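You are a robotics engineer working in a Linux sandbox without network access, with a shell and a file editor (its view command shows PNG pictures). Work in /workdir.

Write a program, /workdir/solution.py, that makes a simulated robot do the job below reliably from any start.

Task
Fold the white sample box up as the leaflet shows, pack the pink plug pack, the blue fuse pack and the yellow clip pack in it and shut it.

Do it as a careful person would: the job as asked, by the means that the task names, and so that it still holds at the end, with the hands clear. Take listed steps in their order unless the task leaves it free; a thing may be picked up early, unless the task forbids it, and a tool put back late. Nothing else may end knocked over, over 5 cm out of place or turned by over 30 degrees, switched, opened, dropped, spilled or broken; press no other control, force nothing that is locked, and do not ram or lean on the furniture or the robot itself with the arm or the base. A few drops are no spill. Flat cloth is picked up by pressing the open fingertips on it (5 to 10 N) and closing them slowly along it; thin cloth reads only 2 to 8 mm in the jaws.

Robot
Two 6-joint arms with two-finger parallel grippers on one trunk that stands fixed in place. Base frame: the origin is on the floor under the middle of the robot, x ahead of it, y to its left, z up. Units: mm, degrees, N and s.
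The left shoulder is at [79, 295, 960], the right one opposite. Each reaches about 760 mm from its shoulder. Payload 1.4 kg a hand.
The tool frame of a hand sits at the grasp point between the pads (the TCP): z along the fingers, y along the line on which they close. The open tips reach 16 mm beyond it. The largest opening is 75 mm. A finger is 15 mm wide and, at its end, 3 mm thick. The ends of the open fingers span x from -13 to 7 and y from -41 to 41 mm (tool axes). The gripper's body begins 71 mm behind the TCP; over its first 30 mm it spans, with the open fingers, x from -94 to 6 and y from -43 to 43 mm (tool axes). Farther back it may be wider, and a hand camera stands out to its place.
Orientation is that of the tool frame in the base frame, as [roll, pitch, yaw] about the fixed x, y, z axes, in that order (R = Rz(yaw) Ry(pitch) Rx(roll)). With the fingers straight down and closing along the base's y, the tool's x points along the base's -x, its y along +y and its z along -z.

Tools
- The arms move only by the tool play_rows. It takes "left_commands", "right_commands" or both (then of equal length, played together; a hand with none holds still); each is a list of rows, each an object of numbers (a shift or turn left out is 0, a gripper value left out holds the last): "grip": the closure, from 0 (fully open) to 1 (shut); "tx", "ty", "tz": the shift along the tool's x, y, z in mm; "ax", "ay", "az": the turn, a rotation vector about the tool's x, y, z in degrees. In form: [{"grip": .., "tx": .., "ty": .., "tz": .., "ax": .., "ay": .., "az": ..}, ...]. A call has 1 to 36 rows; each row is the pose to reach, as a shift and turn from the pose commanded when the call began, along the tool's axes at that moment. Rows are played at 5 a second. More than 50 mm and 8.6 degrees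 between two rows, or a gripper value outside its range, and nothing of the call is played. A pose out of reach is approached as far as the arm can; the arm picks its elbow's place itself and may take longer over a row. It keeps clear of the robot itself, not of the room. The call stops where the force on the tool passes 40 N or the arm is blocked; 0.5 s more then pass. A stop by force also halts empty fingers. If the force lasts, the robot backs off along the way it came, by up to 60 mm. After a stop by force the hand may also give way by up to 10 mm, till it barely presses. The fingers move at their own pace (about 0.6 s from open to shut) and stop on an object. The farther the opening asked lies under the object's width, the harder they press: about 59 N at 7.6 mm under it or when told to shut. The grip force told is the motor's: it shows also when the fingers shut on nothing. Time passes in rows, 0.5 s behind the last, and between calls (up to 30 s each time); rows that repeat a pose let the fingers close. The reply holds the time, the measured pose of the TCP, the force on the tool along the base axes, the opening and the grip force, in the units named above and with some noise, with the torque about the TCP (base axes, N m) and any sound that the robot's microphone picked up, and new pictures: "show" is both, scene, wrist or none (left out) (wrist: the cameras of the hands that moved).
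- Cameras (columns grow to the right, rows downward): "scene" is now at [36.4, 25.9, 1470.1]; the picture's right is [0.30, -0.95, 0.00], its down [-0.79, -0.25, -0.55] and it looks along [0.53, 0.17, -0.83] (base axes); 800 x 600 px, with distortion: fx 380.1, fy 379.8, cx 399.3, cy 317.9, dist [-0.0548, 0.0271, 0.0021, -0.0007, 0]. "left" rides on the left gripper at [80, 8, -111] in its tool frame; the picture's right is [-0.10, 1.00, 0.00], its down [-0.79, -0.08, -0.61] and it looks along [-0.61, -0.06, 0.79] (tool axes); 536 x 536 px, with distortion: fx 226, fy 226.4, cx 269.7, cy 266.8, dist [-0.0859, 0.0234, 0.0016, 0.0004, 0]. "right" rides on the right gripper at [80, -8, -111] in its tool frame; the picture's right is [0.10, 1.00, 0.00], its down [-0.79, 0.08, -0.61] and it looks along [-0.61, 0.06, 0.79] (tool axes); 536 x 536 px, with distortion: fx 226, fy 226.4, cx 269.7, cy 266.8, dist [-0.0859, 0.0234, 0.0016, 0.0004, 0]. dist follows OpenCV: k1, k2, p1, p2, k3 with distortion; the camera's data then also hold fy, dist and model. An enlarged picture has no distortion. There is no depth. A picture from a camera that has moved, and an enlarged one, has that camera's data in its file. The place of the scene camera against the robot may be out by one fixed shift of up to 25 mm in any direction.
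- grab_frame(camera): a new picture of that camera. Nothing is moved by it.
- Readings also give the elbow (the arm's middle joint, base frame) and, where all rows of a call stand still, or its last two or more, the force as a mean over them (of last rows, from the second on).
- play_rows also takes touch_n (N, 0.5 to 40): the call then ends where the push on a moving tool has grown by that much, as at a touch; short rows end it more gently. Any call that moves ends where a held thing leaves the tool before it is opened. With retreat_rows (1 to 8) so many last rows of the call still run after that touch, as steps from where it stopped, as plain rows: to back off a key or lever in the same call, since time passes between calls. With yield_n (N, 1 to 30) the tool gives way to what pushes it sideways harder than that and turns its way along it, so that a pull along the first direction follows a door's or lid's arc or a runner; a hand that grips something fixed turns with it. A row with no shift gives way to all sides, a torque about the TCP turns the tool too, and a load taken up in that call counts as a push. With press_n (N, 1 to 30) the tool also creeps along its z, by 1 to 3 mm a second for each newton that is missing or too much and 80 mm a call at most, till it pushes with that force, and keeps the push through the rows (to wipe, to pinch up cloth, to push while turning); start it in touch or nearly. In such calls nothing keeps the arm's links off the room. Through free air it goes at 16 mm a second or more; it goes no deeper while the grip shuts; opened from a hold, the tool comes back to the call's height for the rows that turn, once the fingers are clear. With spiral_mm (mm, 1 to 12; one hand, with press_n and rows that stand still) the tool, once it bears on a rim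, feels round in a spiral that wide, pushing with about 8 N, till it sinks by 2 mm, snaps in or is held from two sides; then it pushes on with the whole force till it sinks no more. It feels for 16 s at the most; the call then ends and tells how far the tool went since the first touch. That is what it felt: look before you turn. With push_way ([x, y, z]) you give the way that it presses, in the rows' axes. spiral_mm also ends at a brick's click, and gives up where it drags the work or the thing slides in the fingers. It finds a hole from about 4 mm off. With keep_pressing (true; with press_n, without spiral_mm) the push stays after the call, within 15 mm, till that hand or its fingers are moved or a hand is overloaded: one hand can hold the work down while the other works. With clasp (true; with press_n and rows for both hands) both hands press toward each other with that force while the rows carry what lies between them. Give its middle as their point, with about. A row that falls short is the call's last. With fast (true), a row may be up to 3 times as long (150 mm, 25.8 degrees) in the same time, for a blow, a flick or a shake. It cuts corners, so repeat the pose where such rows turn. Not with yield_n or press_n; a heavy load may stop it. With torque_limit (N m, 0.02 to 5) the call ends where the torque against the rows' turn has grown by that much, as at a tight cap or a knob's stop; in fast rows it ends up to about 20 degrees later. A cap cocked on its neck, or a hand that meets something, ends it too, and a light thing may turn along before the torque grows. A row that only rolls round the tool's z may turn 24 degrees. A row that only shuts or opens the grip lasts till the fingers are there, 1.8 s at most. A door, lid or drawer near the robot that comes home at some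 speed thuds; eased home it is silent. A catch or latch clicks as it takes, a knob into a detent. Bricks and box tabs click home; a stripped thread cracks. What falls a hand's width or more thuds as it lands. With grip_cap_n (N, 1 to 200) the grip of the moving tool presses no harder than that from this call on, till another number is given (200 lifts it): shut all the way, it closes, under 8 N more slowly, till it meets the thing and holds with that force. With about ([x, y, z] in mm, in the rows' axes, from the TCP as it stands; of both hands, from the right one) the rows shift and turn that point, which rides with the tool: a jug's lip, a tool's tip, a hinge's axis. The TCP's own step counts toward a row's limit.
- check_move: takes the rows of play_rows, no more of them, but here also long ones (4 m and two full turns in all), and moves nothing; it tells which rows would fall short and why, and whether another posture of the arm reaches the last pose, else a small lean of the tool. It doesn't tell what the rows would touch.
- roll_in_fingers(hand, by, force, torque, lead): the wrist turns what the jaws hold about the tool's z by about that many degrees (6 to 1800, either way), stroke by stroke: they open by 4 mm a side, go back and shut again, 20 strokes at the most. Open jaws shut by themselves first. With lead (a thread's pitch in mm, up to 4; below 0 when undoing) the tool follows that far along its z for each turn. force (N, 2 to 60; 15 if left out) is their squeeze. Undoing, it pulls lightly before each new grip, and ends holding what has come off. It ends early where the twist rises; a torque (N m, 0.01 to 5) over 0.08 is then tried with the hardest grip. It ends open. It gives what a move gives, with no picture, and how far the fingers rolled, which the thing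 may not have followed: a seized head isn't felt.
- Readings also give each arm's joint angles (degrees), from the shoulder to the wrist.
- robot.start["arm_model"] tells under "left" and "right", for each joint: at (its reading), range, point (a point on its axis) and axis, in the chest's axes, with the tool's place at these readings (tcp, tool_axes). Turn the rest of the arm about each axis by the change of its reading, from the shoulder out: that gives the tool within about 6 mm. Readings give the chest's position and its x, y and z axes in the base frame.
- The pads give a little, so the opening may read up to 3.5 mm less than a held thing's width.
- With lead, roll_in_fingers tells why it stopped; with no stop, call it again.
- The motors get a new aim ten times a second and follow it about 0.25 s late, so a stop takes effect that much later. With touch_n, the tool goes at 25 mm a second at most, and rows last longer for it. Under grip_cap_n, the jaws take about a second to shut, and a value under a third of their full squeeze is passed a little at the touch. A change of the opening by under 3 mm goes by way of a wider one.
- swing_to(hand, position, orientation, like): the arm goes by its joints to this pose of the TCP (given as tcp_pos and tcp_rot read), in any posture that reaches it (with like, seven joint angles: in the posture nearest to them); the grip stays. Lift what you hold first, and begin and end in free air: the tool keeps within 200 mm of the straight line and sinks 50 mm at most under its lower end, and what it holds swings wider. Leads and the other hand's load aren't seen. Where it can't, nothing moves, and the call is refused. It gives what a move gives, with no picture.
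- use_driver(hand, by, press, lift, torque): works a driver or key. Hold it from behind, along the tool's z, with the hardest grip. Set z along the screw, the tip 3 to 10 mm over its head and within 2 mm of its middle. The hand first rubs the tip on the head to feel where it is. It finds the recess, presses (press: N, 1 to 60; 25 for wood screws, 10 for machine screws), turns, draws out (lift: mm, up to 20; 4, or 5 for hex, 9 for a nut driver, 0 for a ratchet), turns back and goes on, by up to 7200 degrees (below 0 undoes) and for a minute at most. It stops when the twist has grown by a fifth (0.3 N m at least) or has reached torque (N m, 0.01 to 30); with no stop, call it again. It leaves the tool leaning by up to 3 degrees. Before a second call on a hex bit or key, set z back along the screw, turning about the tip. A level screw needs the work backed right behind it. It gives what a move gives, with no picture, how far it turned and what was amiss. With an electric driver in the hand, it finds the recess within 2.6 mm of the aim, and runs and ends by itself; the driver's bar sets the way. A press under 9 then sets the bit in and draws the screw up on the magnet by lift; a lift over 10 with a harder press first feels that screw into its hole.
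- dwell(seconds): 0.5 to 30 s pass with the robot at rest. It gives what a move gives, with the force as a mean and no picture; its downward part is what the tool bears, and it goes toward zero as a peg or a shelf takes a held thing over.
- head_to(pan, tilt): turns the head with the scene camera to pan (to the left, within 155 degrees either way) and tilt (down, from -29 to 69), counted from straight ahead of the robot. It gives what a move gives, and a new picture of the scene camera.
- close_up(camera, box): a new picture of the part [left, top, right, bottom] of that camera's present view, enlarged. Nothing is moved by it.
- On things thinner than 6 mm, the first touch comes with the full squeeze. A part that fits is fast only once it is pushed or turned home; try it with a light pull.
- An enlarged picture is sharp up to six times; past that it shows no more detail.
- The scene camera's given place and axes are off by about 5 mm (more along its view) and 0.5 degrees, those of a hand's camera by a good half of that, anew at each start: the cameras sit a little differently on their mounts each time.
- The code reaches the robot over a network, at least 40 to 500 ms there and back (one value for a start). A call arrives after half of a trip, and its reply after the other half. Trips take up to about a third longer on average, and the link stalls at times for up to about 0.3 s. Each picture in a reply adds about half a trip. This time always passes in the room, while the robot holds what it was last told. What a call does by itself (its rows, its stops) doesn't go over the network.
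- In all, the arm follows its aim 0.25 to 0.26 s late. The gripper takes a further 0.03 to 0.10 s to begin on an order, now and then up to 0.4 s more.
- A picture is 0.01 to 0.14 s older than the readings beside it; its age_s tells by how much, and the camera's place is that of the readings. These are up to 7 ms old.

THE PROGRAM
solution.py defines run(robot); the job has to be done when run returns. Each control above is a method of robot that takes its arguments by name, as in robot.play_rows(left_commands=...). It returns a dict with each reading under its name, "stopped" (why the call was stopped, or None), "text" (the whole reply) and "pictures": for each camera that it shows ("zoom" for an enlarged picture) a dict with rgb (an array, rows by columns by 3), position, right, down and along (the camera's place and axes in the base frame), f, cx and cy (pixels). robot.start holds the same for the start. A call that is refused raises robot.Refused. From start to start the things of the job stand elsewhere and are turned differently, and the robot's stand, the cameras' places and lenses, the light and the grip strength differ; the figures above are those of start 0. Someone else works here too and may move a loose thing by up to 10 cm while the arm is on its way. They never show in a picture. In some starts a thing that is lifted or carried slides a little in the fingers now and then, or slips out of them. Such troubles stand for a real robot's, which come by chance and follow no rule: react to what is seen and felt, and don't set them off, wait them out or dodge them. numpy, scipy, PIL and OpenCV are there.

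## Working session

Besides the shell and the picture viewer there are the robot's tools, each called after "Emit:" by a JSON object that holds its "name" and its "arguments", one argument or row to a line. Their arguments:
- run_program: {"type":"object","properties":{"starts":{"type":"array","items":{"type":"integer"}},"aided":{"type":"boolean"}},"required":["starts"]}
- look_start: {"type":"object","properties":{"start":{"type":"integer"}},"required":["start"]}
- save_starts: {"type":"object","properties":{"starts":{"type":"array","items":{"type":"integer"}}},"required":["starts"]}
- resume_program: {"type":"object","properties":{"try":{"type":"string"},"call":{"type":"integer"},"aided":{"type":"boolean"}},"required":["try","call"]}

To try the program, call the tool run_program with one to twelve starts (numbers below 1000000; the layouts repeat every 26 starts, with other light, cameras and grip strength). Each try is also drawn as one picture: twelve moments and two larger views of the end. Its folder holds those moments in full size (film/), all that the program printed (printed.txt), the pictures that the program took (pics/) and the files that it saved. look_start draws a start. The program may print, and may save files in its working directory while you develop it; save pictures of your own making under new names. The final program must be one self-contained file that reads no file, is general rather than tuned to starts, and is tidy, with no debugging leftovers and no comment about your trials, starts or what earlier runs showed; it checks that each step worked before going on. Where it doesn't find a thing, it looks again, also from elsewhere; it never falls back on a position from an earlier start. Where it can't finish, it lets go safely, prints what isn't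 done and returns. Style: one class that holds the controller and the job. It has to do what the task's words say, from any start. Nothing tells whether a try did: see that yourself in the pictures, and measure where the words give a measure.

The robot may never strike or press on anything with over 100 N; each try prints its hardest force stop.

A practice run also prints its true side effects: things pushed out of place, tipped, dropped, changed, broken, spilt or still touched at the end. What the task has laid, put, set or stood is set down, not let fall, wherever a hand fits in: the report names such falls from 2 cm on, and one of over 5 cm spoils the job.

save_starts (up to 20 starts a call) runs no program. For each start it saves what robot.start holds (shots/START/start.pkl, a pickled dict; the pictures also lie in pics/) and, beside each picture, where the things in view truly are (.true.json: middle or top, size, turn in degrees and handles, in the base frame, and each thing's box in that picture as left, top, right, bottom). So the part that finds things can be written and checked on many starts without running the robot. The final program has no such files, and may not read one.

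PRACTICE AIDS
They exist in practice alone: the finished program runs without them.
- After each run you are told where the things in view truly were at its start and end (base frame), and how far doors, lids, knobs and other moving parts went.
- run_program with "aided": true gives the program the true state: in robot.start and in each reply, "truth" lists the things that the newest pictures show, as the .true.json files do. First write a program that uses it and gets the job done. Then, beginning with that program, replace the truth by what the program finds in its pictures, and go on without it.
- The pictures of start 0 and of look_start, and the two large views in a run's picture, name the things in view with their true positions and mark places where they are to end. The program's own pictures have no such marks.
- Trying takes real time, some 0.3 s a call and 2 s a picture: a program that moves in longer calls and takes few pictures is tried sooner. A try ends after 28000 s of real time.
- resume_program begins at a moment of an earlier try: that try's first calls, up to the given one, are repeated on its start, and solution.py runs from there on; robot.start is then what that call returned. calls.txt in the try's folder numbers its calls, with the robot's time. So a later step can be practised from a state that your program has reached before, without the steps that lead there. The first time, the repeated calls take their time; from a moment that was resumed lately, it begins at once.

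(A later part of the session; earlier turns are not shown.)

```bash
cd /workdir; cat src/70_lid* src/80_job* src/90_dev*
```

```text
    # ---------------------------------------------------------------- the lid

    def lid_rise(self):
        """By how many degrees the lid stands open."""
        return 180 - self.angle["back"] - self.angle["lid"]

    def clamp_front(self, front):
        self.begin(front, CLAMP, self.approach, grip_cap_n=40)
        if not 4 < self.reading["right_gripper_width"] < 15:
            raise Astray("the box's front wall was missed")

    def raise_back(self):
        """Tip the box, get under its lid and raise the back wall by it; the wall sinks back about halfway.

        If the wall has caught under an ear, the lid has bent instead, and the wall itself is lifted.
        """
        front, back = self.straddle_way("lid", AT_FRONT), self.straddle_way("lid", AT_BACK)
        under, lift = (UNDER_BACK, LIFT_BACK) if self.angle["lid"] > 30 else (UNDER_LID, LIFT_LID)
        self.clamp_front(front)
        self.follow(front, TIP_BOX)
        self.angle["back"] += 14
        self.begin(back, under, self.travel)
        self.follow(front, HOLD_BOX)
        self.angle["back"] = 46
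        self.follow(back, lift)
        self.follow(front, CLAMP[::-1])

    def turn_lid(self, front, back):
        """Turn the back wall and the lid over the box, till the flap is a little above the front wall."""
        if self.lid_rise() > 70:
            self.clamp_front(front)
            self.follow(front, HOLD_BOX)
            self.begin(back, TURN_LID[:-2], self.travel)
            self.follow(front, STOP_FRONT)
        else:
            self.begin(front, [TAKE_FLAP[0], STOP_FRONT[-1]], self.approach, grip_cap_n=40)
            self.begin(back, TURN_LID[-5:-2], self.travel)
        self.angle.update(back=55, lid=35)
        self.follow(back, TURN_LID[-2:])

    def close_lid(self):
        """Turn the lid over, tuck its flap behind the front wall and press it flush; the sprung flap keeps it shut."""
        front, back = self.straddle_way("lid", AT_FRONT), self.straddle_way("lid", AT_BACK)
        if self.lid_rise() < 16:
            self.begin(front, PRESS_LID[-1:] + PRESS_LID[2:], self.approach)
        else:
            self.turn_lid(front, back)
            self.follow(front, TAKE_FLAP)
            self.follow(back, STOP_BACK)
            self.holder = "left"
            self.follow(front, [(out - 2 * min(self.setbacks, 2), *rest) for out, *rest in FOLD_FLAP] + PRESS_LID)
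            self.follow(back, STOP_BACK[-3:0:-1])
            self.holder = None
        self.angle.update(back=87, lid=93, flap=87)

    def shut_box(self):
        self.repeat(self.raise_back, ["lid", "back"], lambda: self.angle["back"] > 30, 5, "the box's back wall would not rise")
        self.repeat(self.close_lid, ["lid", "back"], lambda: self.lid_rise() < 3 and self.clear > 0.15, 6,
                    "the lid would not stay shut")
    # ---------------------------------------------------------------- the job

    def get_ready(self):
        for hand in HANDS:
            self.swing(hand, PARKED[hand])
        self.find_blank()
        self.find_leaflet()
        self.find_packs(list(PACKS))
        self.survey_table()
        for hand in HANDS:
            self.repeat(lambda: self.calibrate(hand), [], lambda: self.calibrated(hand), 3,
                        "the %s hand's camera did not see the box" % hand)

    def fold_sides(self):
        self.bend("near side", 142, 12, 74)
        self.bend("far side", 142, 12, 74, "far front ear", "front")

    def fold_ears(self):
        for ear in EAR_SWEEPS:
            self.fold_ear(ear, "far front ear", "front")
        for side in ("far side", "near side"):
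            self.right_side(side)

    def fold_lid_edges(self):
        self.bend("near wing", 160, 8, 84, "flap", "far wing", "lid")
        self.bend("far wing", 160, 8, 84, "flap", "lid")
        self.bend("flap", 104, 2, 50, "lid")

    def run(self):
        steps = [("finding the box and the packs", self.get_ready), ("folding the sides up", self.fold_sides),
                 ("folding the ears in", self.fold_ears), ("locking the front wall", self.fold_front),
                 ("folding the lid's wings and flap", self.fold_lid_edges), ("packing", self.pack_box),
                 ("shutting the box", self.shut_box)]
        while steps:
            try:
                steps[0][1]()
            except (Stuck, self.robot.Refused) as why:
                self.clear_hands()
                print("Stopped: %s. Not done: %s." % (why, ", ".join(name for name, _ in steps)))
                return
            steps.pop(0)
        print("The box is folded, packed and shut.")
import pickle, base64, time
np.set_printoptions(precision=1,suppress=True,linewidth=200)
TN={'':'floor','front wall':'front','wall top':'rim','inner wall':'inner','back wall':'back','lid':'lid','lid flap':'flap'}
for a,b in (('left','near'),('right','far')):
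    TN.update({a+' side':b+' side',a+' front ear':b+' front ear',a+' back ear':b+' back ear',a+' lid wing':b+' wing'})
def short(n): return ''.join(w[0] for w in n.split()).upper() if ' ' in n else n
class Spy:
    def __init__(s,r,n=0): s.r=r; s.n=n; s.start=r.start; s.Refused=r.Refused; s.truth={}; s.fresh={}; s.log=open('log.txt','w'); s.calls=[]
    def __getattr__(s,k):
        f=getattr(s.r,k)
        def g(**kw):
            s.n+=1
            r=f(**kw)
            for t in r.get('truth') or []:
                n=t['name']
                if n.startswith('white sample box') and n[17:] in TN: n=TN[n[17:]]
                s.truth[n]=t
            if r.get('truth'): s.fresh={TN.get(t['name'][17:]):t for t in r['truth'] if t['name'].startswith('white sample box')}
            odd=[l for l in r['text'].split('\n') if not l.startswith(('left_','right_','clock','chest','head')) and 'joints allow' not in l and 'stops so far' not in l and 'an f, cx' not in l]
            print(s.n,k,r.get('clock'),[ (np.array(r[h+'_wrist_force']).tolist(),r[h+'_gripper_width']) for h in HANDS if h+'_wrist_force' in r],odd,r.get('stopped') or '',file=s.log,flush=True)
            for c,p in (r.get('pictures') or {}).items(): p['call']=s.n
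            return r
        return g
class Dev(BoxJob):
    verbose=False; cheat=True; t0=time.time(); c0=time.process_time()
    shown=['front','rim','inner','near front ear','far front ear','near side','far side']
    def __init__(s,robot,state=None):
        s.aided=robot.start.get('truth') is not None
        if state:
            s.__dict__.update(pickle.loads(base64.b64decode(state))); s.robot=Spy(robot,s.ncall); s.reading=s.saved_reading
            if 'scene' in s.__dict__: s.lens={**OLD_LENS,'scene':s.__dict__.pop('scene')}
            for k,v in dict(set_down=set(),clicks=0,setbacks=0,unsure=set(),holder=None,leaflet=pose([170,0,0]),packs={}).items(): s.__dict__.setdefault(k,v)
            for c,p in s.lens.items(): p['rgb']=np.zeros((600,800,3) if c=='scene' else (536,536,3),np.uint8)
            s.aided=True
        else: super().__init__(Spy(robot))
    def state(s):
        d={k:v for k,v in s.__dict__.items() if k not in('robot','reading','verbose','cheat','shown','views') and not callable(v)}
        d['saved_reading']={k:v for k,v in s.reading.items() if k not in('pictures','truth','text','arm_model')}; d['ncall']=s.robot.n
        d['lens']={c:{k:v for k,v in p.items() if k!='rgb' and isinstance(k,str)} for c,p in s.lens.items()}
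        return d
    def keep(s):
        with open('states.pkl','ab') as f: pickle.dump((s.robot.n,pickle.dumps(s.state())),f)
    def move(s,*a,**k):
        r=super().move(*a,**k); s.keep()
        if s.verbose: s.trace(a[0])
        return r
    def say(s,*a): print('#',*a,file=s.robot.log,flush=True)
    def trace(s,h):
        if DRY: return
        f={}
        if s.aided and s.verbose>1: s.robot.grab_frame(camera=h); f=s.robot.fresh
        s.say(s.robot.n,'   ',h[0],s.tip(h),'F',s.force(h).round(),'w%.0f'%s.reading[h+'_gripper_width'],' '.join(f"{short(n)}={f[n]['now']:.0f}" for n in s.shown if n in f),'tilt %s'%f['floor']['tilt'] if f.get('floor',{}).get('tilt',0)>1 else '')
    def true_box(s):
        f=s.robot.fresh; ang={**s.angle,**{n:t['now'] for n,t in f.items() if n and 'now' in t}}
        names=[n for n in f if n and 'centre' in f[n] and 'wing' not in n and n!='inner']
        if len(names)<3: return None
        mid=lambda n:(np.min(PANELS[n][3],0)+np.max(PANELS[n][3],0))/2
        a=np.array([apply(s.panel_pose(n,ang),[*mid(n),1.5]) for n in names])[:,:2]; b=np.array([f[n]['centre'] for n in names])[:,:2]
        za=(a-a.mean(0))@[1,1j]; zb=(b-b.mean(0))@[1,1j]; yaw=np.degrees(np.angle((zb*za.conj()).sum())); R=turn('z',yaw)
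        return pose([*(b.mean(0)-R[:2,:2]@a.mean(0)),750],R)
    def spot_box(s,camera,*a):
        r=super().spot_box(camera,*a); s.views.append((camera,(r[2][0].get('call'),r[2][1],inv(s.box0)@s.box@r[1],round(float(r[0]),2)))); return r
    def read_angles(s,views,*panels):
        if DRY:
            n=panels[0]
            s.clicks+=2*(s.angle['front']>80)
            if len(panels)==1 or ' ear' in n: s.angle[n]=min({'rim':10,'flap':58}.get(n,90),s.angle[n]+(45 if ' ear' not in n else 90))
        else: super().read_angles(views,*panels)
    clear=0
    def look(s,*panels):
        s.verbose=False; s.clear_hands(); s.views=[]; s.box0=s.box; before=pickle.dumps(s.state()); T={}; note=''
        try: super().look(*panels)
        finally:
            if s.aided and not DRY and panels:
                s.robot.grab_frame(camera='scene'); T={n:t['now'] for n,t in s.robot.fresh.items() if n and 'now' in t}
                if 'rim' in T and 'inner' in T: note='(%.0f+%.0f)'%(T['rim'],T['inner'])*('rim' in panels); T['rim']=(T['rim']+T['inner'])/2
                else: T.pop('rim',0)
                T.pop('inner',0)
            with open('looks.pkl','ab') as f: pickle.dump(dict(n=s.robot.n,state=before,panels=panels,views=s.views,truth=T,got=dict(s.angle)),f)
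        s.say(s.robot.n,'LOOK t%.0f/%.0f/%.0f'%(s.reading['clock'],time.time()-s.t0,time.process_time()-s.c0),*[v and v[3] for _,v in s.views],'c%.2f'%s.clear*bool(panels),to_step(s.box)[[0,1,5]],' '.join(f'{short(n)}={a:.0f}'+(f'/{T[n]:.0f}' if n in T else '') for n,a in s.angle.items() if n in panels or abs(a-T.get(n,a))>6),note)
        for n in panels:
            if s.cheat and abs(s.angle[n]-T.get(n,s.angle[n]))>9: s.say('  MISREAD',n); s.angle[n]=T[n]
        s.keep()
    def fit_box(s,view,reach,*a,**k):
        s.score=1
        if DRY: return pose(),1
        r=super().fit_box(view,reach,*a,**k); s.score=r[1]
        if view[0].get('on hand'): s.say(s.robot.n,'  glance %.2f'%r[1],to_step(r[0])[[0,1,5]])
        return r
    def fit_arm(s,h):
        r=super().fit_arm(h); n=len(s.sightings[h])
        if n>4: s.say(s.robot.n,'  cal',h,n,h in s.tip_rays,s.joint_error[h],'res',r[:6*n].reshape(-1,6).std(0),'sag',s.sag[h])
        return r
    def calibrated(s,h): return h in s.sighted_at if DRY else super().calibrated(h)
    def find_blank(s):
        if DRY: s.table=pose([458.36,42.52,750],turn('z',-4.73)); s.arm_base={h:inv(s.table) for h in HANDS}; s.scene_base=inv(s.table)
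        else: super().find_blank()
        s.say('began',int(s.t0-BUILT),'table',to_step(s.table)[[0,1,2,5]])
    def spot_pack(s,view,name,within=np.inf,most_miss=2.4):
        if DRY and name in s.packs: return True
        r=super().spot_pack(view,name,within,most_miss)
        s.say(s.robot.n,'  pack',name[:4],within if within<99 else '',r and (to_step(inv(s.box)@s.packs[name][0])[[0,1,5]],s.packs[name][1])); return r
    def slide_box(s,shift): s.say('  slide',to_step(shift)[[0,1,5]]); super().slide_box(shift)
    def plan_pinch(s,*a):
        top,way=super().plan_pinch(*a); s.say('  pinch',a[0],top,way and (way[0],way[1][:2,3],way[2:]),'inset %.0f'%a[1]); return top,way
    def straddle_way(s,*a):
        w=super().straddle_way(*a); s.say('  way',*a,w[3]); return w
    def attempt(s,act,panels):
        if LIMIT*60<time.time()-BUILT<4*3600: raise Stuck('wall clock limit')
        def told():
            try: act()
            except (Astray,s.robot.Refused) as e: s.say(s.robot.n,'  ASTRAY',type(e).__name__,str(e)[:200]); raise
        super().attempt(told,panels)
    def follow(s,way,rows,**k):
        s.say('  follow',way[0],np.array(rows[-1][:6])); s.verbose=2
        if DRY and rows[-1]==CLAMP[-1]: s.robot.r.block=8
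        try: super().follow(way,rows,**k)
        finally: s.verbose=False
    def press_ears(s,ears,*a):
        s.say('  press',len(ears)); s.verbose=2*(len(ears)>1)
        try: super().press_ears(ears,*a)
        finally: s.verbose=False
    def carry(s,name,hand,grasp,width,goal):
        s.say('  carry',name,hand,width,'lean %.0f'%np.degrees(np.arccos(-grasp[2,2])),to_step(goal)[[0,1,5]]); s.verbose=1
        if DRY: s.robot.r.block=width
        super().carry(name,hand,grasp,width,goal)
        if DRY: s.robot.r.block=0
    def fit_angles(s,*a):
        if not DRY: super().fit_angles(*a)
    def fold_front(s):
        try: super().fold_front()
        except Stuck as e: s.say('FRONT FAILED',e); print('FRONT FAILED'); raise
    def stow(s,*a):
        try: super().stow(*a)
        except Stuck as e: s.say('PACK FAILED',e); print('PACK FAILED')
    def bend(s,n,*a):
        try: super().bend(n,*a)
        except Stuck as e:
            if 'side' in n or 'rim' in n: raise
            s.say('BEND FAILED',e); print('BEND FAILED',n)
    def shut_box(s):
        s.shown=['back','lid','flap','near wing','far wing']; super().shut_box()
    def clearness(s,*a): return 1 if DRY else super().clearness(*a)
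    def snap(s,tag,c=(0,40,0),r=170):
        p,_=s.enlarge(apply(s.box,np.array(c)+np.array([[r*.7,0,0],[-r*.7,0,0],[0,r,0],[0,-r,0]])))
        cv2.imwrite(f'snap_{s.robot.n:03d}_{tag}.jpg',p['rgb'][...,::-1])
DRY=False
OLD_LENS={'left': {'f': 226.0, 'cx': 269.7, 'cy': 266.8, 'fy': 226.4, 'dist': np.array([-0.0859,  0.0234,  0.0016,  0.0004,  0.    ])}, 'right': {'f': 226.0, 'cx': 269.7, 'cy': 266.8, 'fy': 226.4, 'dist': np.array([-0.0859,  0.0234,  0.0016,  0.0004,  0.    ])}}
```

```bash
cd /workdir; cat src/25_look*
```

```text
    # ---------------------------------------------------------------- seeing the box as it is folded

    @staticmethod
    @cache
    def slab(name):
        """The planes that bound a panel, and which of them are white: all but the cut edges."""
        planes = np.insert(borders(PANELS[name][3]), 2, 0, 1)
        creases = [(*p[1], 0, 1) for n, p in PANELS.items() if name in (n, p[0])]
        white = abs(planes @ np.transpose(creases)).min(1) < 0.1
        return np.vstack([planes, (0, 0, 1, -CARD), (0, 0, -1, 0)]), np.r_[white, True, True]

    def shade(self, eye, points, frames):
        """What the rays from an eye through some points meet first: cut edge, background, steep or level face."""
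        rays, nearest, shades = points - eye, np.full(len(points), np.inf), np.full(len(points), BACKGROUND)
        for name, frame in frames.items():
            planes, white = self.slab(name)
            planes = planes @ inv(frame)
            rate = planes[:, :3] @ rays.T + 1e-9
            far = -(planes @ [*eye, 1])[:, None] / rate
            enter = np.where(rate < 0, far, -np.inf)
            hit = enter.max(0) < np.minimum(np.where(rate > 0, far, np.inf).min(0), nearest)
            kinds = np.where(white, np.where(planes[:, 2] > 0.75, LEVEL, STEEP), CUT)
            nearest[hit], shades[hit] = enter.max(0)[hit], kinds[enter[:, hit].argmax(0)]
        return shades

    def box_edges(self, view, span, angles=None, names=PANELS):
        """Pairs of points some pixels to the light and to the dark side of the edges in view, and which surely show."""
        picture, camera = view
        eye, pairs = apply(inv(self.box), camera[:3, 3]), []
        frames = {n: self.panel_pose(n, angles) for n in PANELS}
        for name, height in product(names, (0, CARD)):
            points, normals = self.rim_points(tuple(PANELS[name][3]), 2.5 + span / 2)
            points, along = apply(frames[name], points + [0, 0, height]), np.cross([0, 0, 1], normals) @ frames[name][:3, :3].T
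            across = unit(np.cross(along, points - eye)) * norm(points - eye, axis=1)[:, None] * span / picture["f"]
            pairs.append(np.stack([points + across, points - across], 1))
        pairs = np.vstack(pairs)
        pixels = self.project(picture, camera, apply(self.box, pairs[:, 0]))
        seen = ((pixels > 0) & (pixels < picture["rgb"].shape[1::-1])).all(1) & ~self.behind_own_hand(picture, pixels)
        pairs = pairs[seen]
        close = 0.52 * pairs + 0.48 * pairs[:, ::-1]
        shades = self.shade(eye, np.reshape([pairs, close], (-1, 3)), frames).reshape(2, -1, 2)
        pairs, (light, dark) = np.vstack([pairs, pairs[:, ::-1]]), np.hstack([shades, shades[..., ::-1]]).T
        edge = (light.min(1) >= STEEP) & (dark.max(1) <= BACKGROUND)
        return pairs[edge], (light - dark).min(1)[edge] > 1, light.min(1)[edge] == STEEP

    @staticmethod
    def balanced(picture):
        """A picture's colours, with the white card at 1."""
        rgb = np.asarray(picture["rgb"], np.float32)
        return rgb / rgb[rgb.min(2) >= np.percentile(rgb.min(2), 94)].mean(0)

    def agreement(self, view, span, pairs, shaded=False):
        """From -1 to 1, how clearly a picture is light at the first and dark at the second point of each pair.

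        Where the card may lie in shade, a change of tint will do as well.
        """
        picture, camera = view
        if span not in picture:
            colours = self.balanced(picture)
            grey = np.maximum(1.8 * colours.min(2) - 0.8 * colours.max(2), 0)
            grey, red, blue = (cv2.GaussianBlur(c, (0, 0), 0.2 + span / 3) for c in (grey, colours[..., 0], colours[..., 2]))
            picture[span] = np.log(grey + 0.3) / 0.4, np.log((red + 0.1) / (blue + 0.1)) / 0.25
        pixels = self.project(picture, inv(self.box) @ camera, pairs)
        lighter = self.sample(picture[span][0], pixels) @ [1, -1]
        if np.any(shaded):
            lighter = np.where(shaded, np.maximum(lighter, abs(self.sample(picture[span][1], pixels) @ [1, -1])), lighter)
        return np.tanh(lighter)

    def fit_box(self, view, reach, names=PANELS, spans=(8, 4, 2, 1.5, 1.5)):
        """The shift of the box on the table, within some reach, that suits a picture best, and how well it suits."""
        best, step = np.zeros(3), min(reach, 6.0)
        for span in spans:
            pairs, sure, _ = self.box_edges(view, span, names=names)
            pairs = pairs[sure][::1 + int(reach / 40)]
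            if len(pairs) < 10:
                return pose(), 0.0
            places = step * np.arange(-int(reach / step), int(reach / step) + 1)
            tries = best + [[(x, y, a) for x, y in product(places, places)] for a in places[abs(places) < 100]]
            shifts = pose(tries * [1, 1, 0], turn("z", 0.4 * tries[..., 2]))
            scores = np.array([self.agreement(view, span, moved_by(s[:, None], pairs)).mean(1) for s in shifts])
            k = np.unravel_index((scores - 0.015 * np.log1p(norm(tries, axis=-1))).argmax(), scores.shape)
            best, reach, step = tries[k], step, step / 2.2
        return shifts[k], scores[k]

    def evidence(self, views, span, angles=None, names=PANELS):
        """How much some pictures speak for each point on the edges of some panels, and how much of an edge it stands for."""
        parts = []
        for view in views:
            pairs, sure, steep = self.box_edges(view, span, angles, names)
            pixels, seen = self.project(*view, apply(self.box, pairs)), self.agreement(view, span, pairs, steep) - 0.3
            marks = np.c_[pixels.mean(1), 8 * unit(pixels[:, 0] - pixels[:, 1])]
            crowd = np.maximum(1 - cdist(marks, marks) / 10, 0).sum(1)
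            parts.append([np.where(seen > 0, seen, np.maximum(seen, -0.4) * np.where(sure, 2.2, 0.5)), 1 / crowd])
        return np.hstack(parts)

    def fit_angles(self, views, span, choices):
        """Set some panels to those of some angles that suit some pictures best."""
        def merit(angles):
            return np.dot(*self.evidence(views, span, angles)) - 0.02 * sum(abs(a - self.angle[n]) for n, a in angles.items())

        self.angle.update(max((dict(zip(choices, angles)) for angles in product(*choices.values())), key=merit))

    @staticmethod
    def rides_on(name, panels):
        return name is not None and (name in panels or BoxJob.rides_on(PANELS[name][0], panels))

    def spot_box(self, camera, names, reach=24):
        """How well the box is seen within some reach of its place, how far it seems shifted, and that enlarged view.

        The named panels stand as they stood; the view has room for the others to have swung open.
        """
        flat = {n: 0 for n in PANELS if n not in names}
        points = np.vstack([self.box_points(a) for a in ({}, flat, {n: 90 * (PANELS[n][0] in names) for n in flat})])
        view = self.enlarge(np.vstack([apply(self.box, points) + c * (reach, reach, 0) for c in CORNERS]), camera)
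        fits = [self.fit_box(view, reach, names)]
        if flat and fits[0][1] < 0.66:
            fits.append(self.fit_box(view, reach))
        shift, score = max(fits, key=lambda fit: fit[1])
        return score, shift, view

    def find_box(self, names):
        """Find the box by some of its panels: at its place, else around it, else from elsewhere; a close view of it."""
        for camera in ("scene", "left"):
            score, shift, view = self.spot_box(camera, names)
            if score < 0.66:
                wider, far_shift, _ = self.spot_box(camera, names, 132)
                if wider > max(score, 0.4) and apart(shift, far_shift) > 8:
                    self.box = self.box @ far_shift
                    score, shift, view = self.spot_box(camera, names)
            if score > 0.4:
                self.box = self.box @ shift
                return view
        raise Stuck("the box was lost from sight")

    def read_angles(self, views, panel, *carrier):
        """See how far a panel is folded, and maybe one that it rides on: first one by one, and if in doubt together."""
        def refine(name, reach):
            self.fit_angles(views, 2.5, {name: np.arange(-6, 127, 3) if reach is None else self.angle[name] + np.r_[-reach:reach + 1:3]})
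            self.fit_angles(views, 1.5, {name: self.angle[name] + np.linspace(-3, 3, 9)})

        for name, reach in [(n, 21) for n in carrier] + [(panel, None)] + [(n, 6) for c in carrier for n in (c, panel)]:
            refine(name, reach)
        if carrier and self.clearness(views, [panel, *carrier]) < 0.25:
            self.fit_angles(views, 3, {n: np.arange(0, 105, 4) for n in (panel, *carrier)})
            for name in (*carrier, panel):
                refine(name, 3)

    def clearness(self, views, panels):
        """How clearly some pictures show the edges of some panels, and of those that ride on them."""
        names = [n for n in PANELS if self.rides_on(n, panels)]
        seen, lengths = self.evidence(views, 2.5, names=names)
        return seen @ lengths / (lengths.sum() + 3)

    def look(self, *panels):
        """Park the hands, and see where the box is and, from two sides, how far some of its panels are folded.

        The other raised panels may have crept a little, so they are read anew as well.
        """
        self.clear_hands()
        steady = [n for n in PANELS if not self.rides_on(n, panels)]
        views = [self.find_box(steady)]
        if panels:
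            score, shift, (picture, camera) = self.spot_box("left", steady)
            views += [(picture, self.box @ inv(self.box @ shift) @ camera)] * int(score > 0.5)
            self.read_angles(views, *panels)
            self.clear = self.clearness(views, panels)
            for name in steady:
                if self.angle[name] > 30:
                    self.fit_angles(views, 2, {name: self.angle[name] + np.r_[-8:9:2]})

    def approach(self, hand, goal, opening):
        """Travel to a pose at the box, and make sure that nobody has moved the box meanwhile."""
        self.travel(hand, goal, opening)
        shift, score = self.fit_box(self.hand_view(hand), 3, spans=(3, 2, 1.5))
        if score < 0.5 or apart(goal, shift @ goal) > 6:
            before = self.box
            self.look()
            if apart(before, self.box) > 3:
                raise Astray("the box has moved")
            self.travel(hand, goal, opening)

    def attempt(self, act, panels):
        """Act as far as it goes, and look at some panels."""
        try:
            act()
        except (Astray, self.robot.Refused) as why:
            print("Broke an attempt off:", why)
        self.look(*panels)

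    def repeat(self, act, panels, done, tries, failure):
        """Make attempts till a step is done."""
        setbacks = 0
        for _ in range(tries):
            if done():
                return
            self.setbacks, before = setbacks, dict(self.angle)
            self.attempt(act, panels)
            setbacks += not panels or self.angle[panels[0]] < before[panels[0]] + 6
        if failure and not done():
            raise Stuck(failure)

    def whims(self, count):
        """Numbers to add to the merits of some plans, so that another plan is chosen after a setback."""
        return np.random.default_rng(self.setbacks).uniform(0, 5 * self.setbacks, count)
```

```bash
cd /workdir; cat src/20_see*
```

```text
    # ---------------------------------------------------------------- the cameras

    @staticmethod
    def camera_pose(picture):
        axes = np.array([picture["right"], picture["down"], picture["along"]], float).T
        return pose(picture["position"], Rotation.from_matrix(axes).as_matrix())

    @staticmethod
    def project(picture, camera, points):
        local = (np.asarray(points, float) - camera[:3, 3]) @ camera[:3, :3]
        depth = np.maximum(local[..., 2], 0.35 * norm(local, axis=-1))
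        x, y = local[..., 0] / depth, local[..., 1] / depth
        if picture.get("dist") is not None:
            k1, k2, p1, p2, k3 = picture["dist"]
            r2 = x * x + y * y
            k = 1 + r2 * (k1 + r2 * (k2 + r2 * k3))
            x, y = x * k + 2 * p1 * x * y + p2 * (r2 + 2 * x * x), y * k + p1 * (r2 + 2 * y * y) + 2 * p2 * x * y
        return np.stack([picture["f"] * x + picture["cx"], picture.get("fy", picture["f"]) * y + picture["cy"]], -1)

    @staticmethod
    def whiteness(picture, blur):
        return cv2.GaussianBlur(np.asarray(picture["rgb"]).min(2).astype(np.float32), (0, 0), blur)

    @staticmethod
    def sample(image, pixels):
        return map_coordinates(image, [pixels[..., 1], pixels[..., 0]], order=1, mode="nearest")

    def top_view(self, picture, camera, image, xs, ys, height):
        """The image as seen from straight above on a level plane: rows along y, columns along x."""
        x, y = np.meshgrid(xs, ys)
        pixels = self.project(picture, camera, np.stack([x, y, np.full(x.shape, height)], -1)).astype(np.float32)
        return cv2.remap(image, pixels[..., 0], pixels[..., 1], cv2.INTER_LINEAR)

    def camera_place(self, camera, picture):
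        """Where the camera that took a picture truly is in the table frame."""
        if camera == "scene":
            return self.scene_base @ self.camera_pose(picture)
        read = self.camera_pose(picture) @ inv(self.mount[camera])
        return self.true_pose(camera, read) @ self.mount[camera] @ from_step(self.mount_error[camera])

    def enlarge(self, points, camera="scene"):
        """An enlarged picture that holds these points of the table frame, and its camera in that frame."""
        whole = self.lens[camera]
        place = self.camera_place(camera, whole) if camera == "scene" else self.where(camera) @ self.mount[camera]
        pixels, size = self.project(whole, place, points), np.array(whole["rgb"].shape[1::-1])
        half = size * np.clip((np.ptp(pixels, axis=0) / size).max() * 0.55, 1 / 12, 0.5)
        middle = np.clip((pixels.min(0) + pixels.max(0)) / 2, half, size - half)
        reply = self.robot.close_up(camera=camera, box=[int(v) for v in (*(middle - half), *(middle + half))])
        picture = {**reply["pictures"]["zoom"], "on hand": camera != "scene"}
        return picture, self.camera_place(camera, picture)

    def hand_view(self, hand):
        """A picture of a hand's camera, and that camera in the table frame."""
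        picture = {**self.robot.grab_frame(camera=hand)["pictures"][hand], "on hand": True}
        return picture, self.camera_place(hand, picture)

    # ---------------------------------------------------------------- finding the flat blank

    @staticmethod
    def blank_mask(xs, ys, yaw=0.0):
        """Which cells of a grid the flat blank covers."""
        mask = np.zeros((len(ys), len(xs)), np.uint8)
        for _, _, _, outline in PANELS.values():
            corners = (np.array(outline) @ turn("z", yaw)[:2, :2].T - [xs[0], ys[0]]) / (xs[1] - xs[0])
            cv2.fillPoly(mask, [np.round(corners * 16).astype(np.int32)], 1, shift=4)
        return mask

    @staticmethod
    @cache
    def rim_points(outline, spacing):
        """Points along an outline, and their outward normals."""
        corners = np.pad(outline, ((0, 0), (0, 1)))
        points, normals = [], []
        for a, b in zip(corners, np.roll(corners, -1, 0)):
            count = int(norm(b - a) / spacing)
            points += [a + (b - a) * (k + 0.5) / count for k in range(count)]
            normals += [np.cross(unit(b - a), [0, 0, 1])] * count
        return np.array(points), np.array(normals)

    def blank_edges(self):
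        """The cut edges of the flat blank."""
        grid = np.arange(-300, 300, 0.5)
        mask = self.blank_mask(grid, grid)
        points, normals = map(np.vstack, zip(*[self.rim_points(tuple(p[3]), 4.0) for p in PANELS.values()]))
        beyond = np.round((points + 1.5 * normals + 300) * 2).astype(int)
        cut = mask[beyond[:, 1], beyond[:, 0]] == 0
        return map(np.vstack, zip((points[cut], normals[cut]), *[self.rim_points(tuple(slot), 4.0) for slot in SLOTS]))

    def search_blank(self, picture):
        """The blank's rough pose in the base frame, and how well its shape matches there."""
        camera, image = self.camera_pose(picture), self.whiteness(picture, 1.0)
        xs, ys, grid = np.arange(0, 1000, 6.0), np.arange(-700, 800, 6.0), np.arange(-282, 283, 6.0)
        heights = np.arange(600, 901, 30.0)
        views = [self.top_view(picture, camera, image, xs, ys, z) for z in heights]
        best = (0.0, None)
        for yaw in range(-60, 61, 4):
            inside = self.blank_mask(grid, grid, yaw)
            around = cv2.dilate(inside, np.ones((7, 7), np.uint8)) - inside
            rim = inside - cv2.erode(inside, np.ones((7, 7), np.uint8))
            kernel = (inside / inside.sum() + rim / rim.sum() - 2 * around / around.sum()).astype(np.float32) / 2
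            for z, view in zip(heights, views):
                _, score, _, (col, row) = cv2.minMaxLoc(cv2.filter2D(view, -1, kernel, borderType=cv2.BORDER_REPLICATE))
                if score > best[0]:
                    best = (score, pose([xs[col], ys[row], z - CARD], turn("z", yaw)))
        return best

    def fit_blank(self, picture, camera, slack):
        """The camera's pose against the flat blank, from a guess; also the share of its edges that were found."""
        points, normals = self.blank_edges()
        size = np.array(picture["rgb"].shape[1::-1])

        def outline(guess, every=1):
            at, out = points[::every].copy(), normals[::every]
            at[:, 2] = np.where(((guess[:3, 3] - at) * out).sum(1) > 0, 0.0, CARD)
            pixels = self.project(picture, guess, at)
            along = unit(self.project(picture, guess, at + np.cross([0, 0, 0.5], out)) - pixels)
            seen = ((pixels > 6) & (pixels < size - 6)).all(1) & ~self.behind_own_hand(picture, pixels)
            return at[seen], pixels[seen], along[seen, ::-1] * [-1, 1]

        def contrast(guess):
            _, pixels, out = outline(guess, 3)
            return np.clip(self.sample(soft, pixels - 5 * out) - self.sample(soft, pixels + 5 * out), -20, 80).sum()

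        soft, sharp = self.whiteness(picture, 3.0), self.whiteness(picture, 0.7)
        tries = np.linspace(-slack, slack, 13)
        camera = max((camera @ from_step([0, 0, 0, x, y, z]) for x in tries for y in tries for z in (-3, 0, 3)),
                     key=contrast)
        for reach in (14, 10, 6, 3, 3):
            at, pixels, out = outline(camera)
            offsets = np.arange(-reach, reach + 0.01, 0.25)
            line = pixels[:, None] + out[:, None] * offsets[:, None]
            fall = self.sample(sharp, line - out[:, None]) - self.sample(sharp, line + out[:, None])
            pick = (fall * np.exp(-(offsets / max(1.7 * reach, 12)) ** 2)).argmax(1)
            found = (fall.max(1) > 15) & (pick > 0) & (pick < len(offsets) - 1)
            if found.sum() < 40:
                return camera, 0.0
            edge = line[found, pick[found]]
            fit = least_squares(lambda s: ((self.project(picture, camera @ from_step(s), at[found]) - edge)
                                           * out[found]).sum(1), np.zeros(6), loss="cauchy", f_scale=reach / 6)
            camera = camera @ from_step(fit.x)
        return camera, (abs(fit.fun) < 1.5).sum() / len(at)

    @staticmethod
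    def behind_own_hand(picture, pixels):
        """Which pixels of a hand's camera its own gripper may cover."""
        x, y = abs(pixels[..., 0] - picture["cx"]) / picture["f"], (pixels[..., 1] - picture["cy"]) / picture["f"]
        return (y > -0.19) & (x < 0.52 + y) & picture.get("on hand", False)

    def find_blank(self):
        """Find the flat blank with the scene camera and lay the table frame on it."""
        for pan, tilt in ((8, 58), (35, 58), (-25, 58), (8, 42)):
            self.reading = self.robot.head_to(pan=pan, tilt=tilt)
            self.lens["scene"] = self.reading["pictures"]["scene"]
            score, guess = self.search_blank(self.lens["scene"])
            if score < 15:
                continue
            self.scene_base = inv(guess)
            picture, camera = self.enlarge([(x, y, 0) for x in (-125, 125) for y in (-165, 260)])
            camera, share = self.fit_blank(picture, camera, 1.2)
            if share > 0.6:
                self.scene_base = camera @ inv(self.camera_pose(picture))
                seen = inv(self.scene_base)
                self.table = pose(seen[:3, 3], turn("z", np.degrees(np.arctan2(seen[1, 0], seen[0, 0]))))
                self.arm_base = {h: inv(self.table) for h in HANDS}
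                return
        raise Stuck("the flat box was not found")

    def find_leaflet(self):
        """Find the foot of the leaflet that leans behind the blank: a straight edge with white beyond it."""
        picture, ways = self.lens["scene"], turn("z", np.arange(-48, 49, 1.5))
        lines = np.array([pose(rotation=way) @ pose([(self.box_points() @ way)[:, 0].max() + gap, 0, 0])
                          for way in ways for gap in range(0, 120, 3)])
        points = moved_by(lines[:, None], [[(x, y, 0) for y in range(-150, 101, 10)] for x in (-4, 4)])
        levels = self.sample(self.whiteness(picture, 1.0), self.project(picture, self.camera_place("scene", picture), points))
        self.leaflet = lines[np.clip(levels[:, 1] - levels[:, 0], -20, 60).mean(1).argmax()]

    def survey_table(self):
        """Note where the table surely is free: around the blank and the packs, from its near edge to the leaflet.

        The edge lies above the line where, toward the robot, the table's hue gives way to that of the floor.
        """
        picture, (x, y, z) = self.lens["scene"], self.table[:3, 3]
        xs, camera = np.arange(x, max(x - 330, TRUNK_FRONT + 50), -2.0), self.table @ self.camera_place("scene", picture)
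        view = self.top_view(picture, camera, self.balanced(picture), xs, np.arange(y - 420, y + 200, 4.0), z - TABLE_SIDE)
        hues = np.median(unit(view), 0)
        unlike = norm(hues - hues[0], axis=1)
        edge = xs[np.cumsum(unlike - unlike.max() / 2).argmin()]
        lying = apply(self.table, np.vstack([self.box_points()] + [place[:3, 3] for place, _ in self.packs.values()]))
        right, left = lying[:, 1].min(), lying[:, 1].max()
        foot = apply(self.table @ self.leaflet, [(-18, end - y, 0) for end in (right, left - 30)])
        ground = np.vstack([lying, foot, (edge, right, z), (edge, left, z)])
        self.ground = apply(inv(self.table), np.maximum(ground, (edge, -np.inf, -np.inf)))

    # ---------------------------------------------------------------- learning where the hands truly are

    def sight_fingertips(self, hand):
        """Note the rays from a hand's camera to its open fingertips, seen against the white card."""
        half = self.reading[hand + "_gripper_width"] / 2 + 1.4
        tips = np.array([[6.5, -half, 15.5], [6.5, half, 15.5]])
        middle = self.project(self.lens[hand], self.mount[hand], tips).mean(0)
        reply = self.robot.close_up(camera=hand, box=[int(v) for v in (*(middle - 85), *(middle + 85))])
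        picture = reply["pictures"]["zoom"]
        image, rays = self.whiteness(picture, 0.7), []
        for u, v in self.project(picture, self.mount[hand], tips):
            cols, rows = np.arange(u - 40, u + 40, 0.25), np.arange(v - 40, v + 50, 0.25)
            patch = self.sample(image, np.stack(np.meshgrid(cols, rows), -1))
            dark, light = np.percentile(patch, (3, 70))
            _, labels, stats, _ = cv2.connectedComponentsWithStats((patch < (dark + light) / 2).astype(np.uint8))
            finger = 1 + stats[1:, cv2.CC_STAT_AREA].argmax()
            top = stats[finger, cv2.CC_STAT_TOP]
            across = cols[labels[min(top + 32, len(rows) - 1)] == finger]
            if top == 0 or light - dark < 40 or not 32 <= len(across) <= 100:
                return False
            rays.append([(across.mean() - picture["cx"]) / picture["f"], (rows[top] - picture["cy"]) / picture["f"]])
        self.tip_rays[hand] = tips, np.array(rays)
        return True

    def fit_arm(self, hand):
        """Fit the errors of an arm's joints, base and camera mount to all its sightings of the blank."""
        reads, cameras = map(np.array, zip(*self.sightings[hand]))
        joints = self.inverse(hand, reads)
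        usual = np.array([0.7, 0.7, 1, 4, 4, 4, 20, 20, 20, 0.6, 0.6, 1.2, 2.5, 2.5, 2.5, 0.3, 0.3, 0.3])
        shoulder = pose(self.shoulder[hand])

        def misfit(scaled):
            errors = scaled * usual
            self.joint_error[hand], self.mount_error[hand] = errors[:6], errors[12:]
            self.arm_base[hand] = inv(self.table) @ shoulder @ from_step(errors[6:12]) @ inv(shoulder)
            tool_in_camera = inv(self.mount[hand] @ from_step(errors[12:]))
            tools = self.arm_base[hand] @ self.forward(hand, joints + errors[:6])
            parts = [(to_step(inv(tools) @ cameras @ tool_in_camera) / [1, 1, 1, 0.3, 0.3, 0.3]).ravel(), scaled]
            if hand in self.tip_rays:
                tips = apply(tool_in_camera, self.tip_rays[hand][0])
                parts.append((tips[:, :2] / tips[:, 2:] - self.tip_rays[hand][1]).ravel() / 0.001)
            return np.concatenate(parts)

        return misfit(least_squares(misfit, np.zeros(18), loss="soft_l1", f_scale=3.0).x)

    def sighting_poses(self, hand):
        """Poses over the flat blank, the first one high and all unlike each other, from which much of it is seen."""
        out = -apply(inv(self.table @ self.box), self.shoulder[hand])
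        *place, spin, lean, side = np.random.default_rng(0).uniform(
            (-90, -120, 40, -100, 0, -25), (70, 150, 65, 100, 42, 25), (700, 6)).T
        rotations = turn("z", np.degrees(np.arctan2(out[1], out[0]))) @ turn("y", -lean) @ turn("x", side) @ turn("z", spin)
        tools = placed(np.transpose(place), rotations @ DOWN, (0, 0, TIP))
        raised = pose([0, 0, 60]) @ tools
        room = np.min([self.reach_room(hand, tools), self.reach_room(hand, raised),
                       self.world_gap(self.bulk(hand, tools, FULL_OPENING)) - 15], 0)
        lens, (points, _) = {**self.lens[hand], "on hand": True}, self.blank_edges()
        pixels = np.array([self.project(lens, tool @ self.mount[hand], points) for tool in tools])
        seen = (((pixels > 20) & (pixels < len(lens["rgb"]) - 20)).all(-1) & ~self.behind_own_hand(lens, pixels)).mean(1)
        good = np.flatnonzero(room > 12)
        good = good[np.argsort(-seen[good])][:max(8, (seen[good] > 0.45).sum())]
        joints, chosen = self.joints_for(hand, self.box @ tools[good]), [0]
        for _ in range(6):
            chosen.append(norm(joints[:, None] - joints[chosen], axis=-1).min(1).argmax())
        return [raised[good[0]], *tools[good[chosen[1:]]]]

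    def calibrate(self, hand):
        """Sight the flat blank from several poses of a hand, to learn how far its readings are off."""
        self.sightings[hand], self.sighted_at[hand] = [], self.box
        for tool in self.sighting_poses(hand):
            self.travel(hand, pose([0, 0, 40 * (not self.sightings[hand] and tool[2, 3] < 100)]) @ tool, FULL_OPENING, np.inf)
            picture, camera = self.hand_view(hand)
            camera, share = self.fit_blank(picture, inv(self.box) @ camera, 8 / (1 + len(self.sightings[hand])))
            if share < 0.6:
                continue
            self.sightings[hand].append((self.camera_pose(picture) @ inv(self.mount[hand]), self.box @ camera))
            rays = apply(camera @ inv(self.mount[hand]), [(12, y, TIP) for y in (-46, 46)]) - camera[:3, 3]
            behind = camera[:3, 3] - rays * camera[2, 3] / rays[:, 2:]
            if hand not in self.tip_rays and np.min([outside(p[3], behind) for p in PANELS.values()], 0).max() < 1:
                self.sight_fingertips(hand)
            self.fit_arm(hand)

    def calibrated(self, hand):
        return len(self.sightings[hand]) >= 5 and apart(self.sighted_at[hand], self.box) < 2.5
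```

```bash
cd /workdir; cp -r src src_ctx13; cat tf; grep -n "follow\|press\|LOOK" runs/075_start27/log.txt | sed -n 14,34p
```

```text
#!/bin/bash
# front trace: tf RUN from to
./tr $1 $2 $3 | grep -v 'glance\|way ' | sed 's/front=/f/; s/rim=/r/; s/inner=/i/; s/NFE=/E/; s/FFE=//; s/NS=/S/; s/FS=//; s/play_rows.*\[.\(stopped\|heard\)/\1/; s/follow \(.\).*\[/== \1 [/; s/ F \[/[/; s/stopped in row//' | cut -c1-${4:-76} | paste - - | expand -t 80 | sed 's/   */ | /'
229:# 173 LOOK t528/608/55 0.83  [-55.5  18.2   1.3]  
246:# 187 LOOK t573/661/62 0.81 0.78 c0.51 [-55.5  18.2   1.3] FS=74 FFE=82 
262:# 200 LOOK t618/712/67 0.9 0.8 c0.49 [-55.2  18.2   1.3] NS=67 NFE=86 
263:#   press 1
275:# 209 LOOK t648/742/70 0.83 0.75 c0.49 [-53.1  18.9   1. ] FS=81 
276:#   press 1
288:# 218 LOOK t676/771/73 0.9 0.84 c0.44 [-56.4  19.8   1.4] NS=75 
301:# 227 LOOK t704/804/77 0.87 0.67 c0.55 [-56.4  19.8   1.4] rim=3 
317:# 238 LOOK t731/832/81 0.76 0.69 c0.50 [-56.7  21.3   1.9] rim=6 
328:#   follow right [101   0 -45   0   0   2]
335:#   follow right [ 64.   60.6 -35.    0.    0.    0. ]
388:# 286 LOOK t789/928/86 0.76 0.7 c0.38 [-56.9  22.2   2. ] front=50 rim=8 
390:#   press 2
398:# 291 LOOK t809/943/87 0.77  [-56.4  22.    2.2]  
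407:#   follow right [-24.7   6.    0.   28.2   1.    4. ]
459:#   follow right [-13.  25.   0.  18.   0.   0.]
478:#   follow right [-3  7  0  0  0 24]
488:#   follow right [-41.  64.   0.  55.   0.   0.]
501:#   follow right [-5 60  0  0  0  0]
539:# 385 LOOK t935/1148/93 0.83 0.58 c0.43 [-59.5  24.6   3.4] front=91 rim=77 
553:# 394 LOOK t958/1178/97 0.82 0.57 c0.57 [-59.2  24.6   3.4] NW=31/32 
```

```bash
cd /workdir; ./tf 075_start27 291 385
```

```text
291 LOOK t809/943/87 0.77 [-56.4 22 2.2] | == r [-24.7 6 0 28.2 1 4 ]
301 r [4.7 -95.6 62.8][1 -0 -0] w10 f61 r15 i1 E89 87 S92 89 | 303 r [5.1 -82.9 65.6][-1 -2 1] w20 f75 r16 i1 E89 88 S92 89 
305 r [4.9 -72 61.7][-3 -2 1] w25 f86 r18 i2 E89 89 S92 89 | 307 r [2.2 -68.3 53.6][-1 -4 1] w25 f90 r21 i2 E90 90 S92 89 
309 r [1.9 -67.5 53.3][-3 -5 2] w25 f91 r22 i2 E90 90 S92 89 | 311 r [1.9 -67.6 54.1][-1 -5 1] w24 f91 r22 i2 E90 90 S92 89 
313 r [4.4 -66.1 58.2][0 -4 0] w25 f91 r22 i2 E90 90 S92 89 | 315 r [2.7 -60.4 53.5][1 -4 6] w25 f91 r41 i8 E90 90 S92 89 
317 r [2.8 -56.8 46.8][-3 -5 9] w25 f90 r69 i8 E90 90 S92 90 | 319 r [2.9 -56.4 46.5][-3 -6 10] w25 f90 r71 i10 E90 90 S92 90 
321 r [5 -44.9 34.4][-1 -2 7] w29 f91 r99 i15 E90 90 S92 90 | 323 r [-0.4 -45.8 7.7][-0 -1 4] w27 f90 r97 i58 E90 90 S92 90 
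325 r [2.9 -47 5.5][0 0 2] w31 f90 r97 i52 E90 90 S92 90 | 327 r [4.4 -47.7 5.5][-0 0 1] w27 f90 r97 i58 E90 90 S92 91 
328 | 2 (right hand): the held thing left the tool; the commanded pose is now    329 r [5.9 -47.3 6.1][3 2 -0] w32 f88 r95 i53 E90 90 S90 90 
331 l [-7.1 24.7 33.2][2 -1 18] w52 f88 r97 i59 E90 90 S92 90 | 333 r [7 -46.7 6.1][-1 0 1] w28 f88 r97 i57 E90 90 S92 90 
 == r [-13 25 0 18 0 0] | 334  4 (right hand): the held thing left the tool; the commanded pose is now
335 r [7.5 -51.5 8.2][3 2 -0] w20 f89 r75 i94 E90 90 S88 88 | 337 l [-8.1 24.5 33.4][1 -2 20] w52 f89 r77 i92 E90 90 S91 89 
339 r [7.1 -52.1 7.8][2 1 -0] w17 f89 r77 i92 E90 90 S91 89 | 341 r [7.3 -55.8 7.9][3 3 -0] w9 f90 r71 i109 E90 90 S91 89 
343 r [4.3 -57.6 8 ][-0 0 -0] w16 f90 r77 i101 E90 90 S91 89 | 345 r [5.2 -57.1 25.3][-0 -0 -2] w18 f89 r79 i100 E90 90 S91 89 
 == r [-3 7 0 0 0 24] | 347 r [6.4 -55.8 29.6][-0 0 0] w9 f90 r79 i101 E90 90 S91 89 
348 heard: click, click'] | 349 r [3.5 -56.7 26.2][-1 1 20] w9 f90 r80 i100 E90 90 S91 89 
351 r [4.3 -56.5 21.6][-3 -1 21] w9 f90 r80 i100 E90 90 S91 89 | == r [-41 64 0 55 0 0]
353 r [4.5 -56.3 21.5][-3 -1 20] w9 f90 r80 i100 E90 90 S91 89 | 355 r [7.6 -55.6 23.8][-6 -3 5] w9 f90 r80 i100 E90 90 S91 89 
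357 r [8.9 -54.5 19.4][-1 -0 0] w32 f89 r80 i98 E90 90 S91 89 | 359 r [5.9 -49.6 66.9][-1 -1 -1] w55 f89 r80 i98 E90 90 S91 89 
 == r [-5 60 0 0 0 0] | 361 r [5.9 -58.1 60.9][3 3 -0] w0 f89 r80 i98 E90 90 S91 89 
363 r [6 -57 61.1][-0 -0 1] w0 f89 r80 i98 E90 90 S91 89 | 365 r [7.1 -56.5 57.9][-3 -2 1] w0 f89 r80 i98 E90 90 S91 89 
367 r [7 -55.5 56.1][-1 -0 1] w0 f89 r80 i98 E90 90 S91 89 | 369 r [6.2 -56.7 52.9][0 0 0] w0 f89 r80 i98 E90 90 S91 89 
371 r [4.5 -57.6 48.7][2 2 5] w0 f89 r80 i98 E90 90 S91 89 | 373 r [2.4 -57.7 46.5][-2 -1 15] w0 f90 r80 i98 E90 90 S91 89 
375 r [1.4 -57.4 46.1][-2 -1 19] w0 f90 r80 i98 E90 90 S91 89 | 377 r [6.9 -57 60.9][-2 -1 -1] w0 f89 r80 i98 E90 90 S91 89 
385 LOOK t935/1148/93 0.83 0.58 c0.43 [-59.5 24.6 3.4] f91 r77 | pinch near wing 30 ('left', array([-67., 171]), (1, 0)) inset 35
```

```bash
cd /workdir; cat fy.py; python3 fy.py '075_*' | cut -c1-260
```

```text
import sys,glob,re
for d in sorted(glob.glob('runs/'+sys.argv[1])):
    L=open(d+'/log.txt').read().split('press 2')[1:]
    for a in [a for a in L if 'follow' in a]:
        a='follow'+a.split('follow',1)[1].split(' LOOK ')[0]
        out=[]
        for k,st in enumerate(a.split('follow')[1:]):
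            T=[]
            for l in st.split('\n'):
                m=re.match(r'# (\d+) +r \[ *(\S+) +(\S+) +(\S+) *\] F \[ *(\S+) +(\S+) +(\S+) *\] w(\d+)(.*)',l)
                if m:
                    g=dict(re.findall(r'(\w+)=(-?\d+)',m[9])); T.append(('%s+%s'%(g.get('rim','?'),g.get('inner','?')),'(%s,%s)'%(g.get('NS','?'),g.get('FS','?')))); n=m[1]
            if not T: continue
            if k==0 and len(sys.argv)>2: out.append(' '.join(dict.fromkeys(t[0] for t in T))+T[-1][1]); break
            out.append(''.join(T[-1]))
        if len(sys.argv)<3 or len(out[0].split('+')[0])<2: print(d[14:],n,' '.join(out))
26 348 80+73(92,92) 65+98(92,92) 70+110(92,92) 46+66(92,92) 46+66(92,92)
26 449 67+98(88,92) 66+99(89,92) 72+108(90,92) 46+66(90,92) 46+66(91,92)
26 550 68+96(90,92) 65+98(90,92) 71+109(89,92) 71+108(89,92) 89+90(90,92)
27 377 97+57(92,90) 79+100(91,89) 80+100(91,89) 80+98(91,89) 80+98(91,89)
28 363 98+55(92,90) 71+92(92,91) 71+109(92,90)
28 419 79+100(92,90) 80+99(92,90) 80+100(92,90) 80+99(92,90) 93+86(92,90)
29 325 98+55(92,92) 71+91(92,92) 72+101(92,92) 58+64(92,92) 58+64(92,92)
29 416 75+91(92,92) 70+90(92,92) 71+103(92,92) 57+65(92,92) 58+65(92,92)
29 513 75+92(92,91) 70+90(92,91) 75+106(92,91) 76+102(92,91) 81+98(92,91)
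30 336 70+83(92,88) 59+103(92,89) 65+115(92,89) 40+68(92,89) 40+68(92,91)
30 439 59+105(92,92) 55+106(92,92) 60+119(92,92) 40+71(92,92) 40+71(92,92)
30 534 60+108(92,90) 54+107(92,90) 62+118(92,90) 40+71(92,90) 40+71(92,91)
30 631 58+108(92,89) 54+108(90,89) 60+119(90,89) 40+71(90,89) 40+71(91,90)
30 722 57+108(92,88) 53+107(92,89) 60+119(92,89) 40+72(92,89) 40+72(92,91)
31 340 97+55(92,90) 70+91(92,90) 77+104(92,90) 78+101(92,90) 87+92(92,90)
32 379 97+56(92,91) 70+91(92,92) 70+108(92,91) 57+65(92,91) 57+65(92,92)
32 480 72+94(92,92) 70+92(92,92) 72+109(92,92) 71+107(92,92) 72+107(92,92)
32 528 76+102(92,91) 78+101(92,91) 80+100(92,91) 80+99(92,92) 85+94(92,92)
33 356 98+55(92,92) 71+93(92,92) 70+108(92,92) 57+64(92,92) 57+65(92,92)
33 439 75+92(92,92) 70+92(92,92) 70+108(92,92) 57+65(92,92) 57+66(92,92)
33 522 71+96(92,91) 70+92(92,92) 73+108(92,92) 72+106(92,92) 74+105(92,92)
33 582 78+101(92,92) 78+101(92,92) 80+100(92,92) 80+98(92,92) 89+91(92,92)
34 353 98+54(92,92) 72+91(92,92) 71+103(92,92) 58+64(92,92) 55+64(92,92)
34 397 72+52(92,92) 56+69(92,92) 49+76(92,92)
34 490 78+88(91,90) 72+91(92,90) 70+106(92,90) 57+64(92,90) 57+65(92,91)
34 582 77+89(91,88) 70+106(92,89) 81+99(92,89) 82+97(92,89) 90+89(92,89)
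35 331 90+69(92,91) 70+108(92,91) 70+110(92,91) 56+65(92,92) 57+65(92,92)
35 420 74+92(92,91) 69+88(92,91) 72+108(92,91) 72+106(92,92) 73+106(92,92)
35 486 77+102(92,91) 78+101(92,91) 82+99(92,91) 82+97(92,91) 83+96(92,91)
35 541 83+96(92,89) 83+96(92,89) 83+97(92,89) 83+96(92,90) 84+95(92,90)
35 603 84+95(92,90) 84+94(92,90) 86+95(92,90) 86+93(92,90) 86+93(92,91)
37 325 79+75(92,90) 66+95(91,88) 78+102(92,88) 77+102(92,88) 80+98(92,89)
38 366 98+55(92,92) 70+108(92,92) 82+98(92,92) 82+97(92,92) 84+95(92,92)
```

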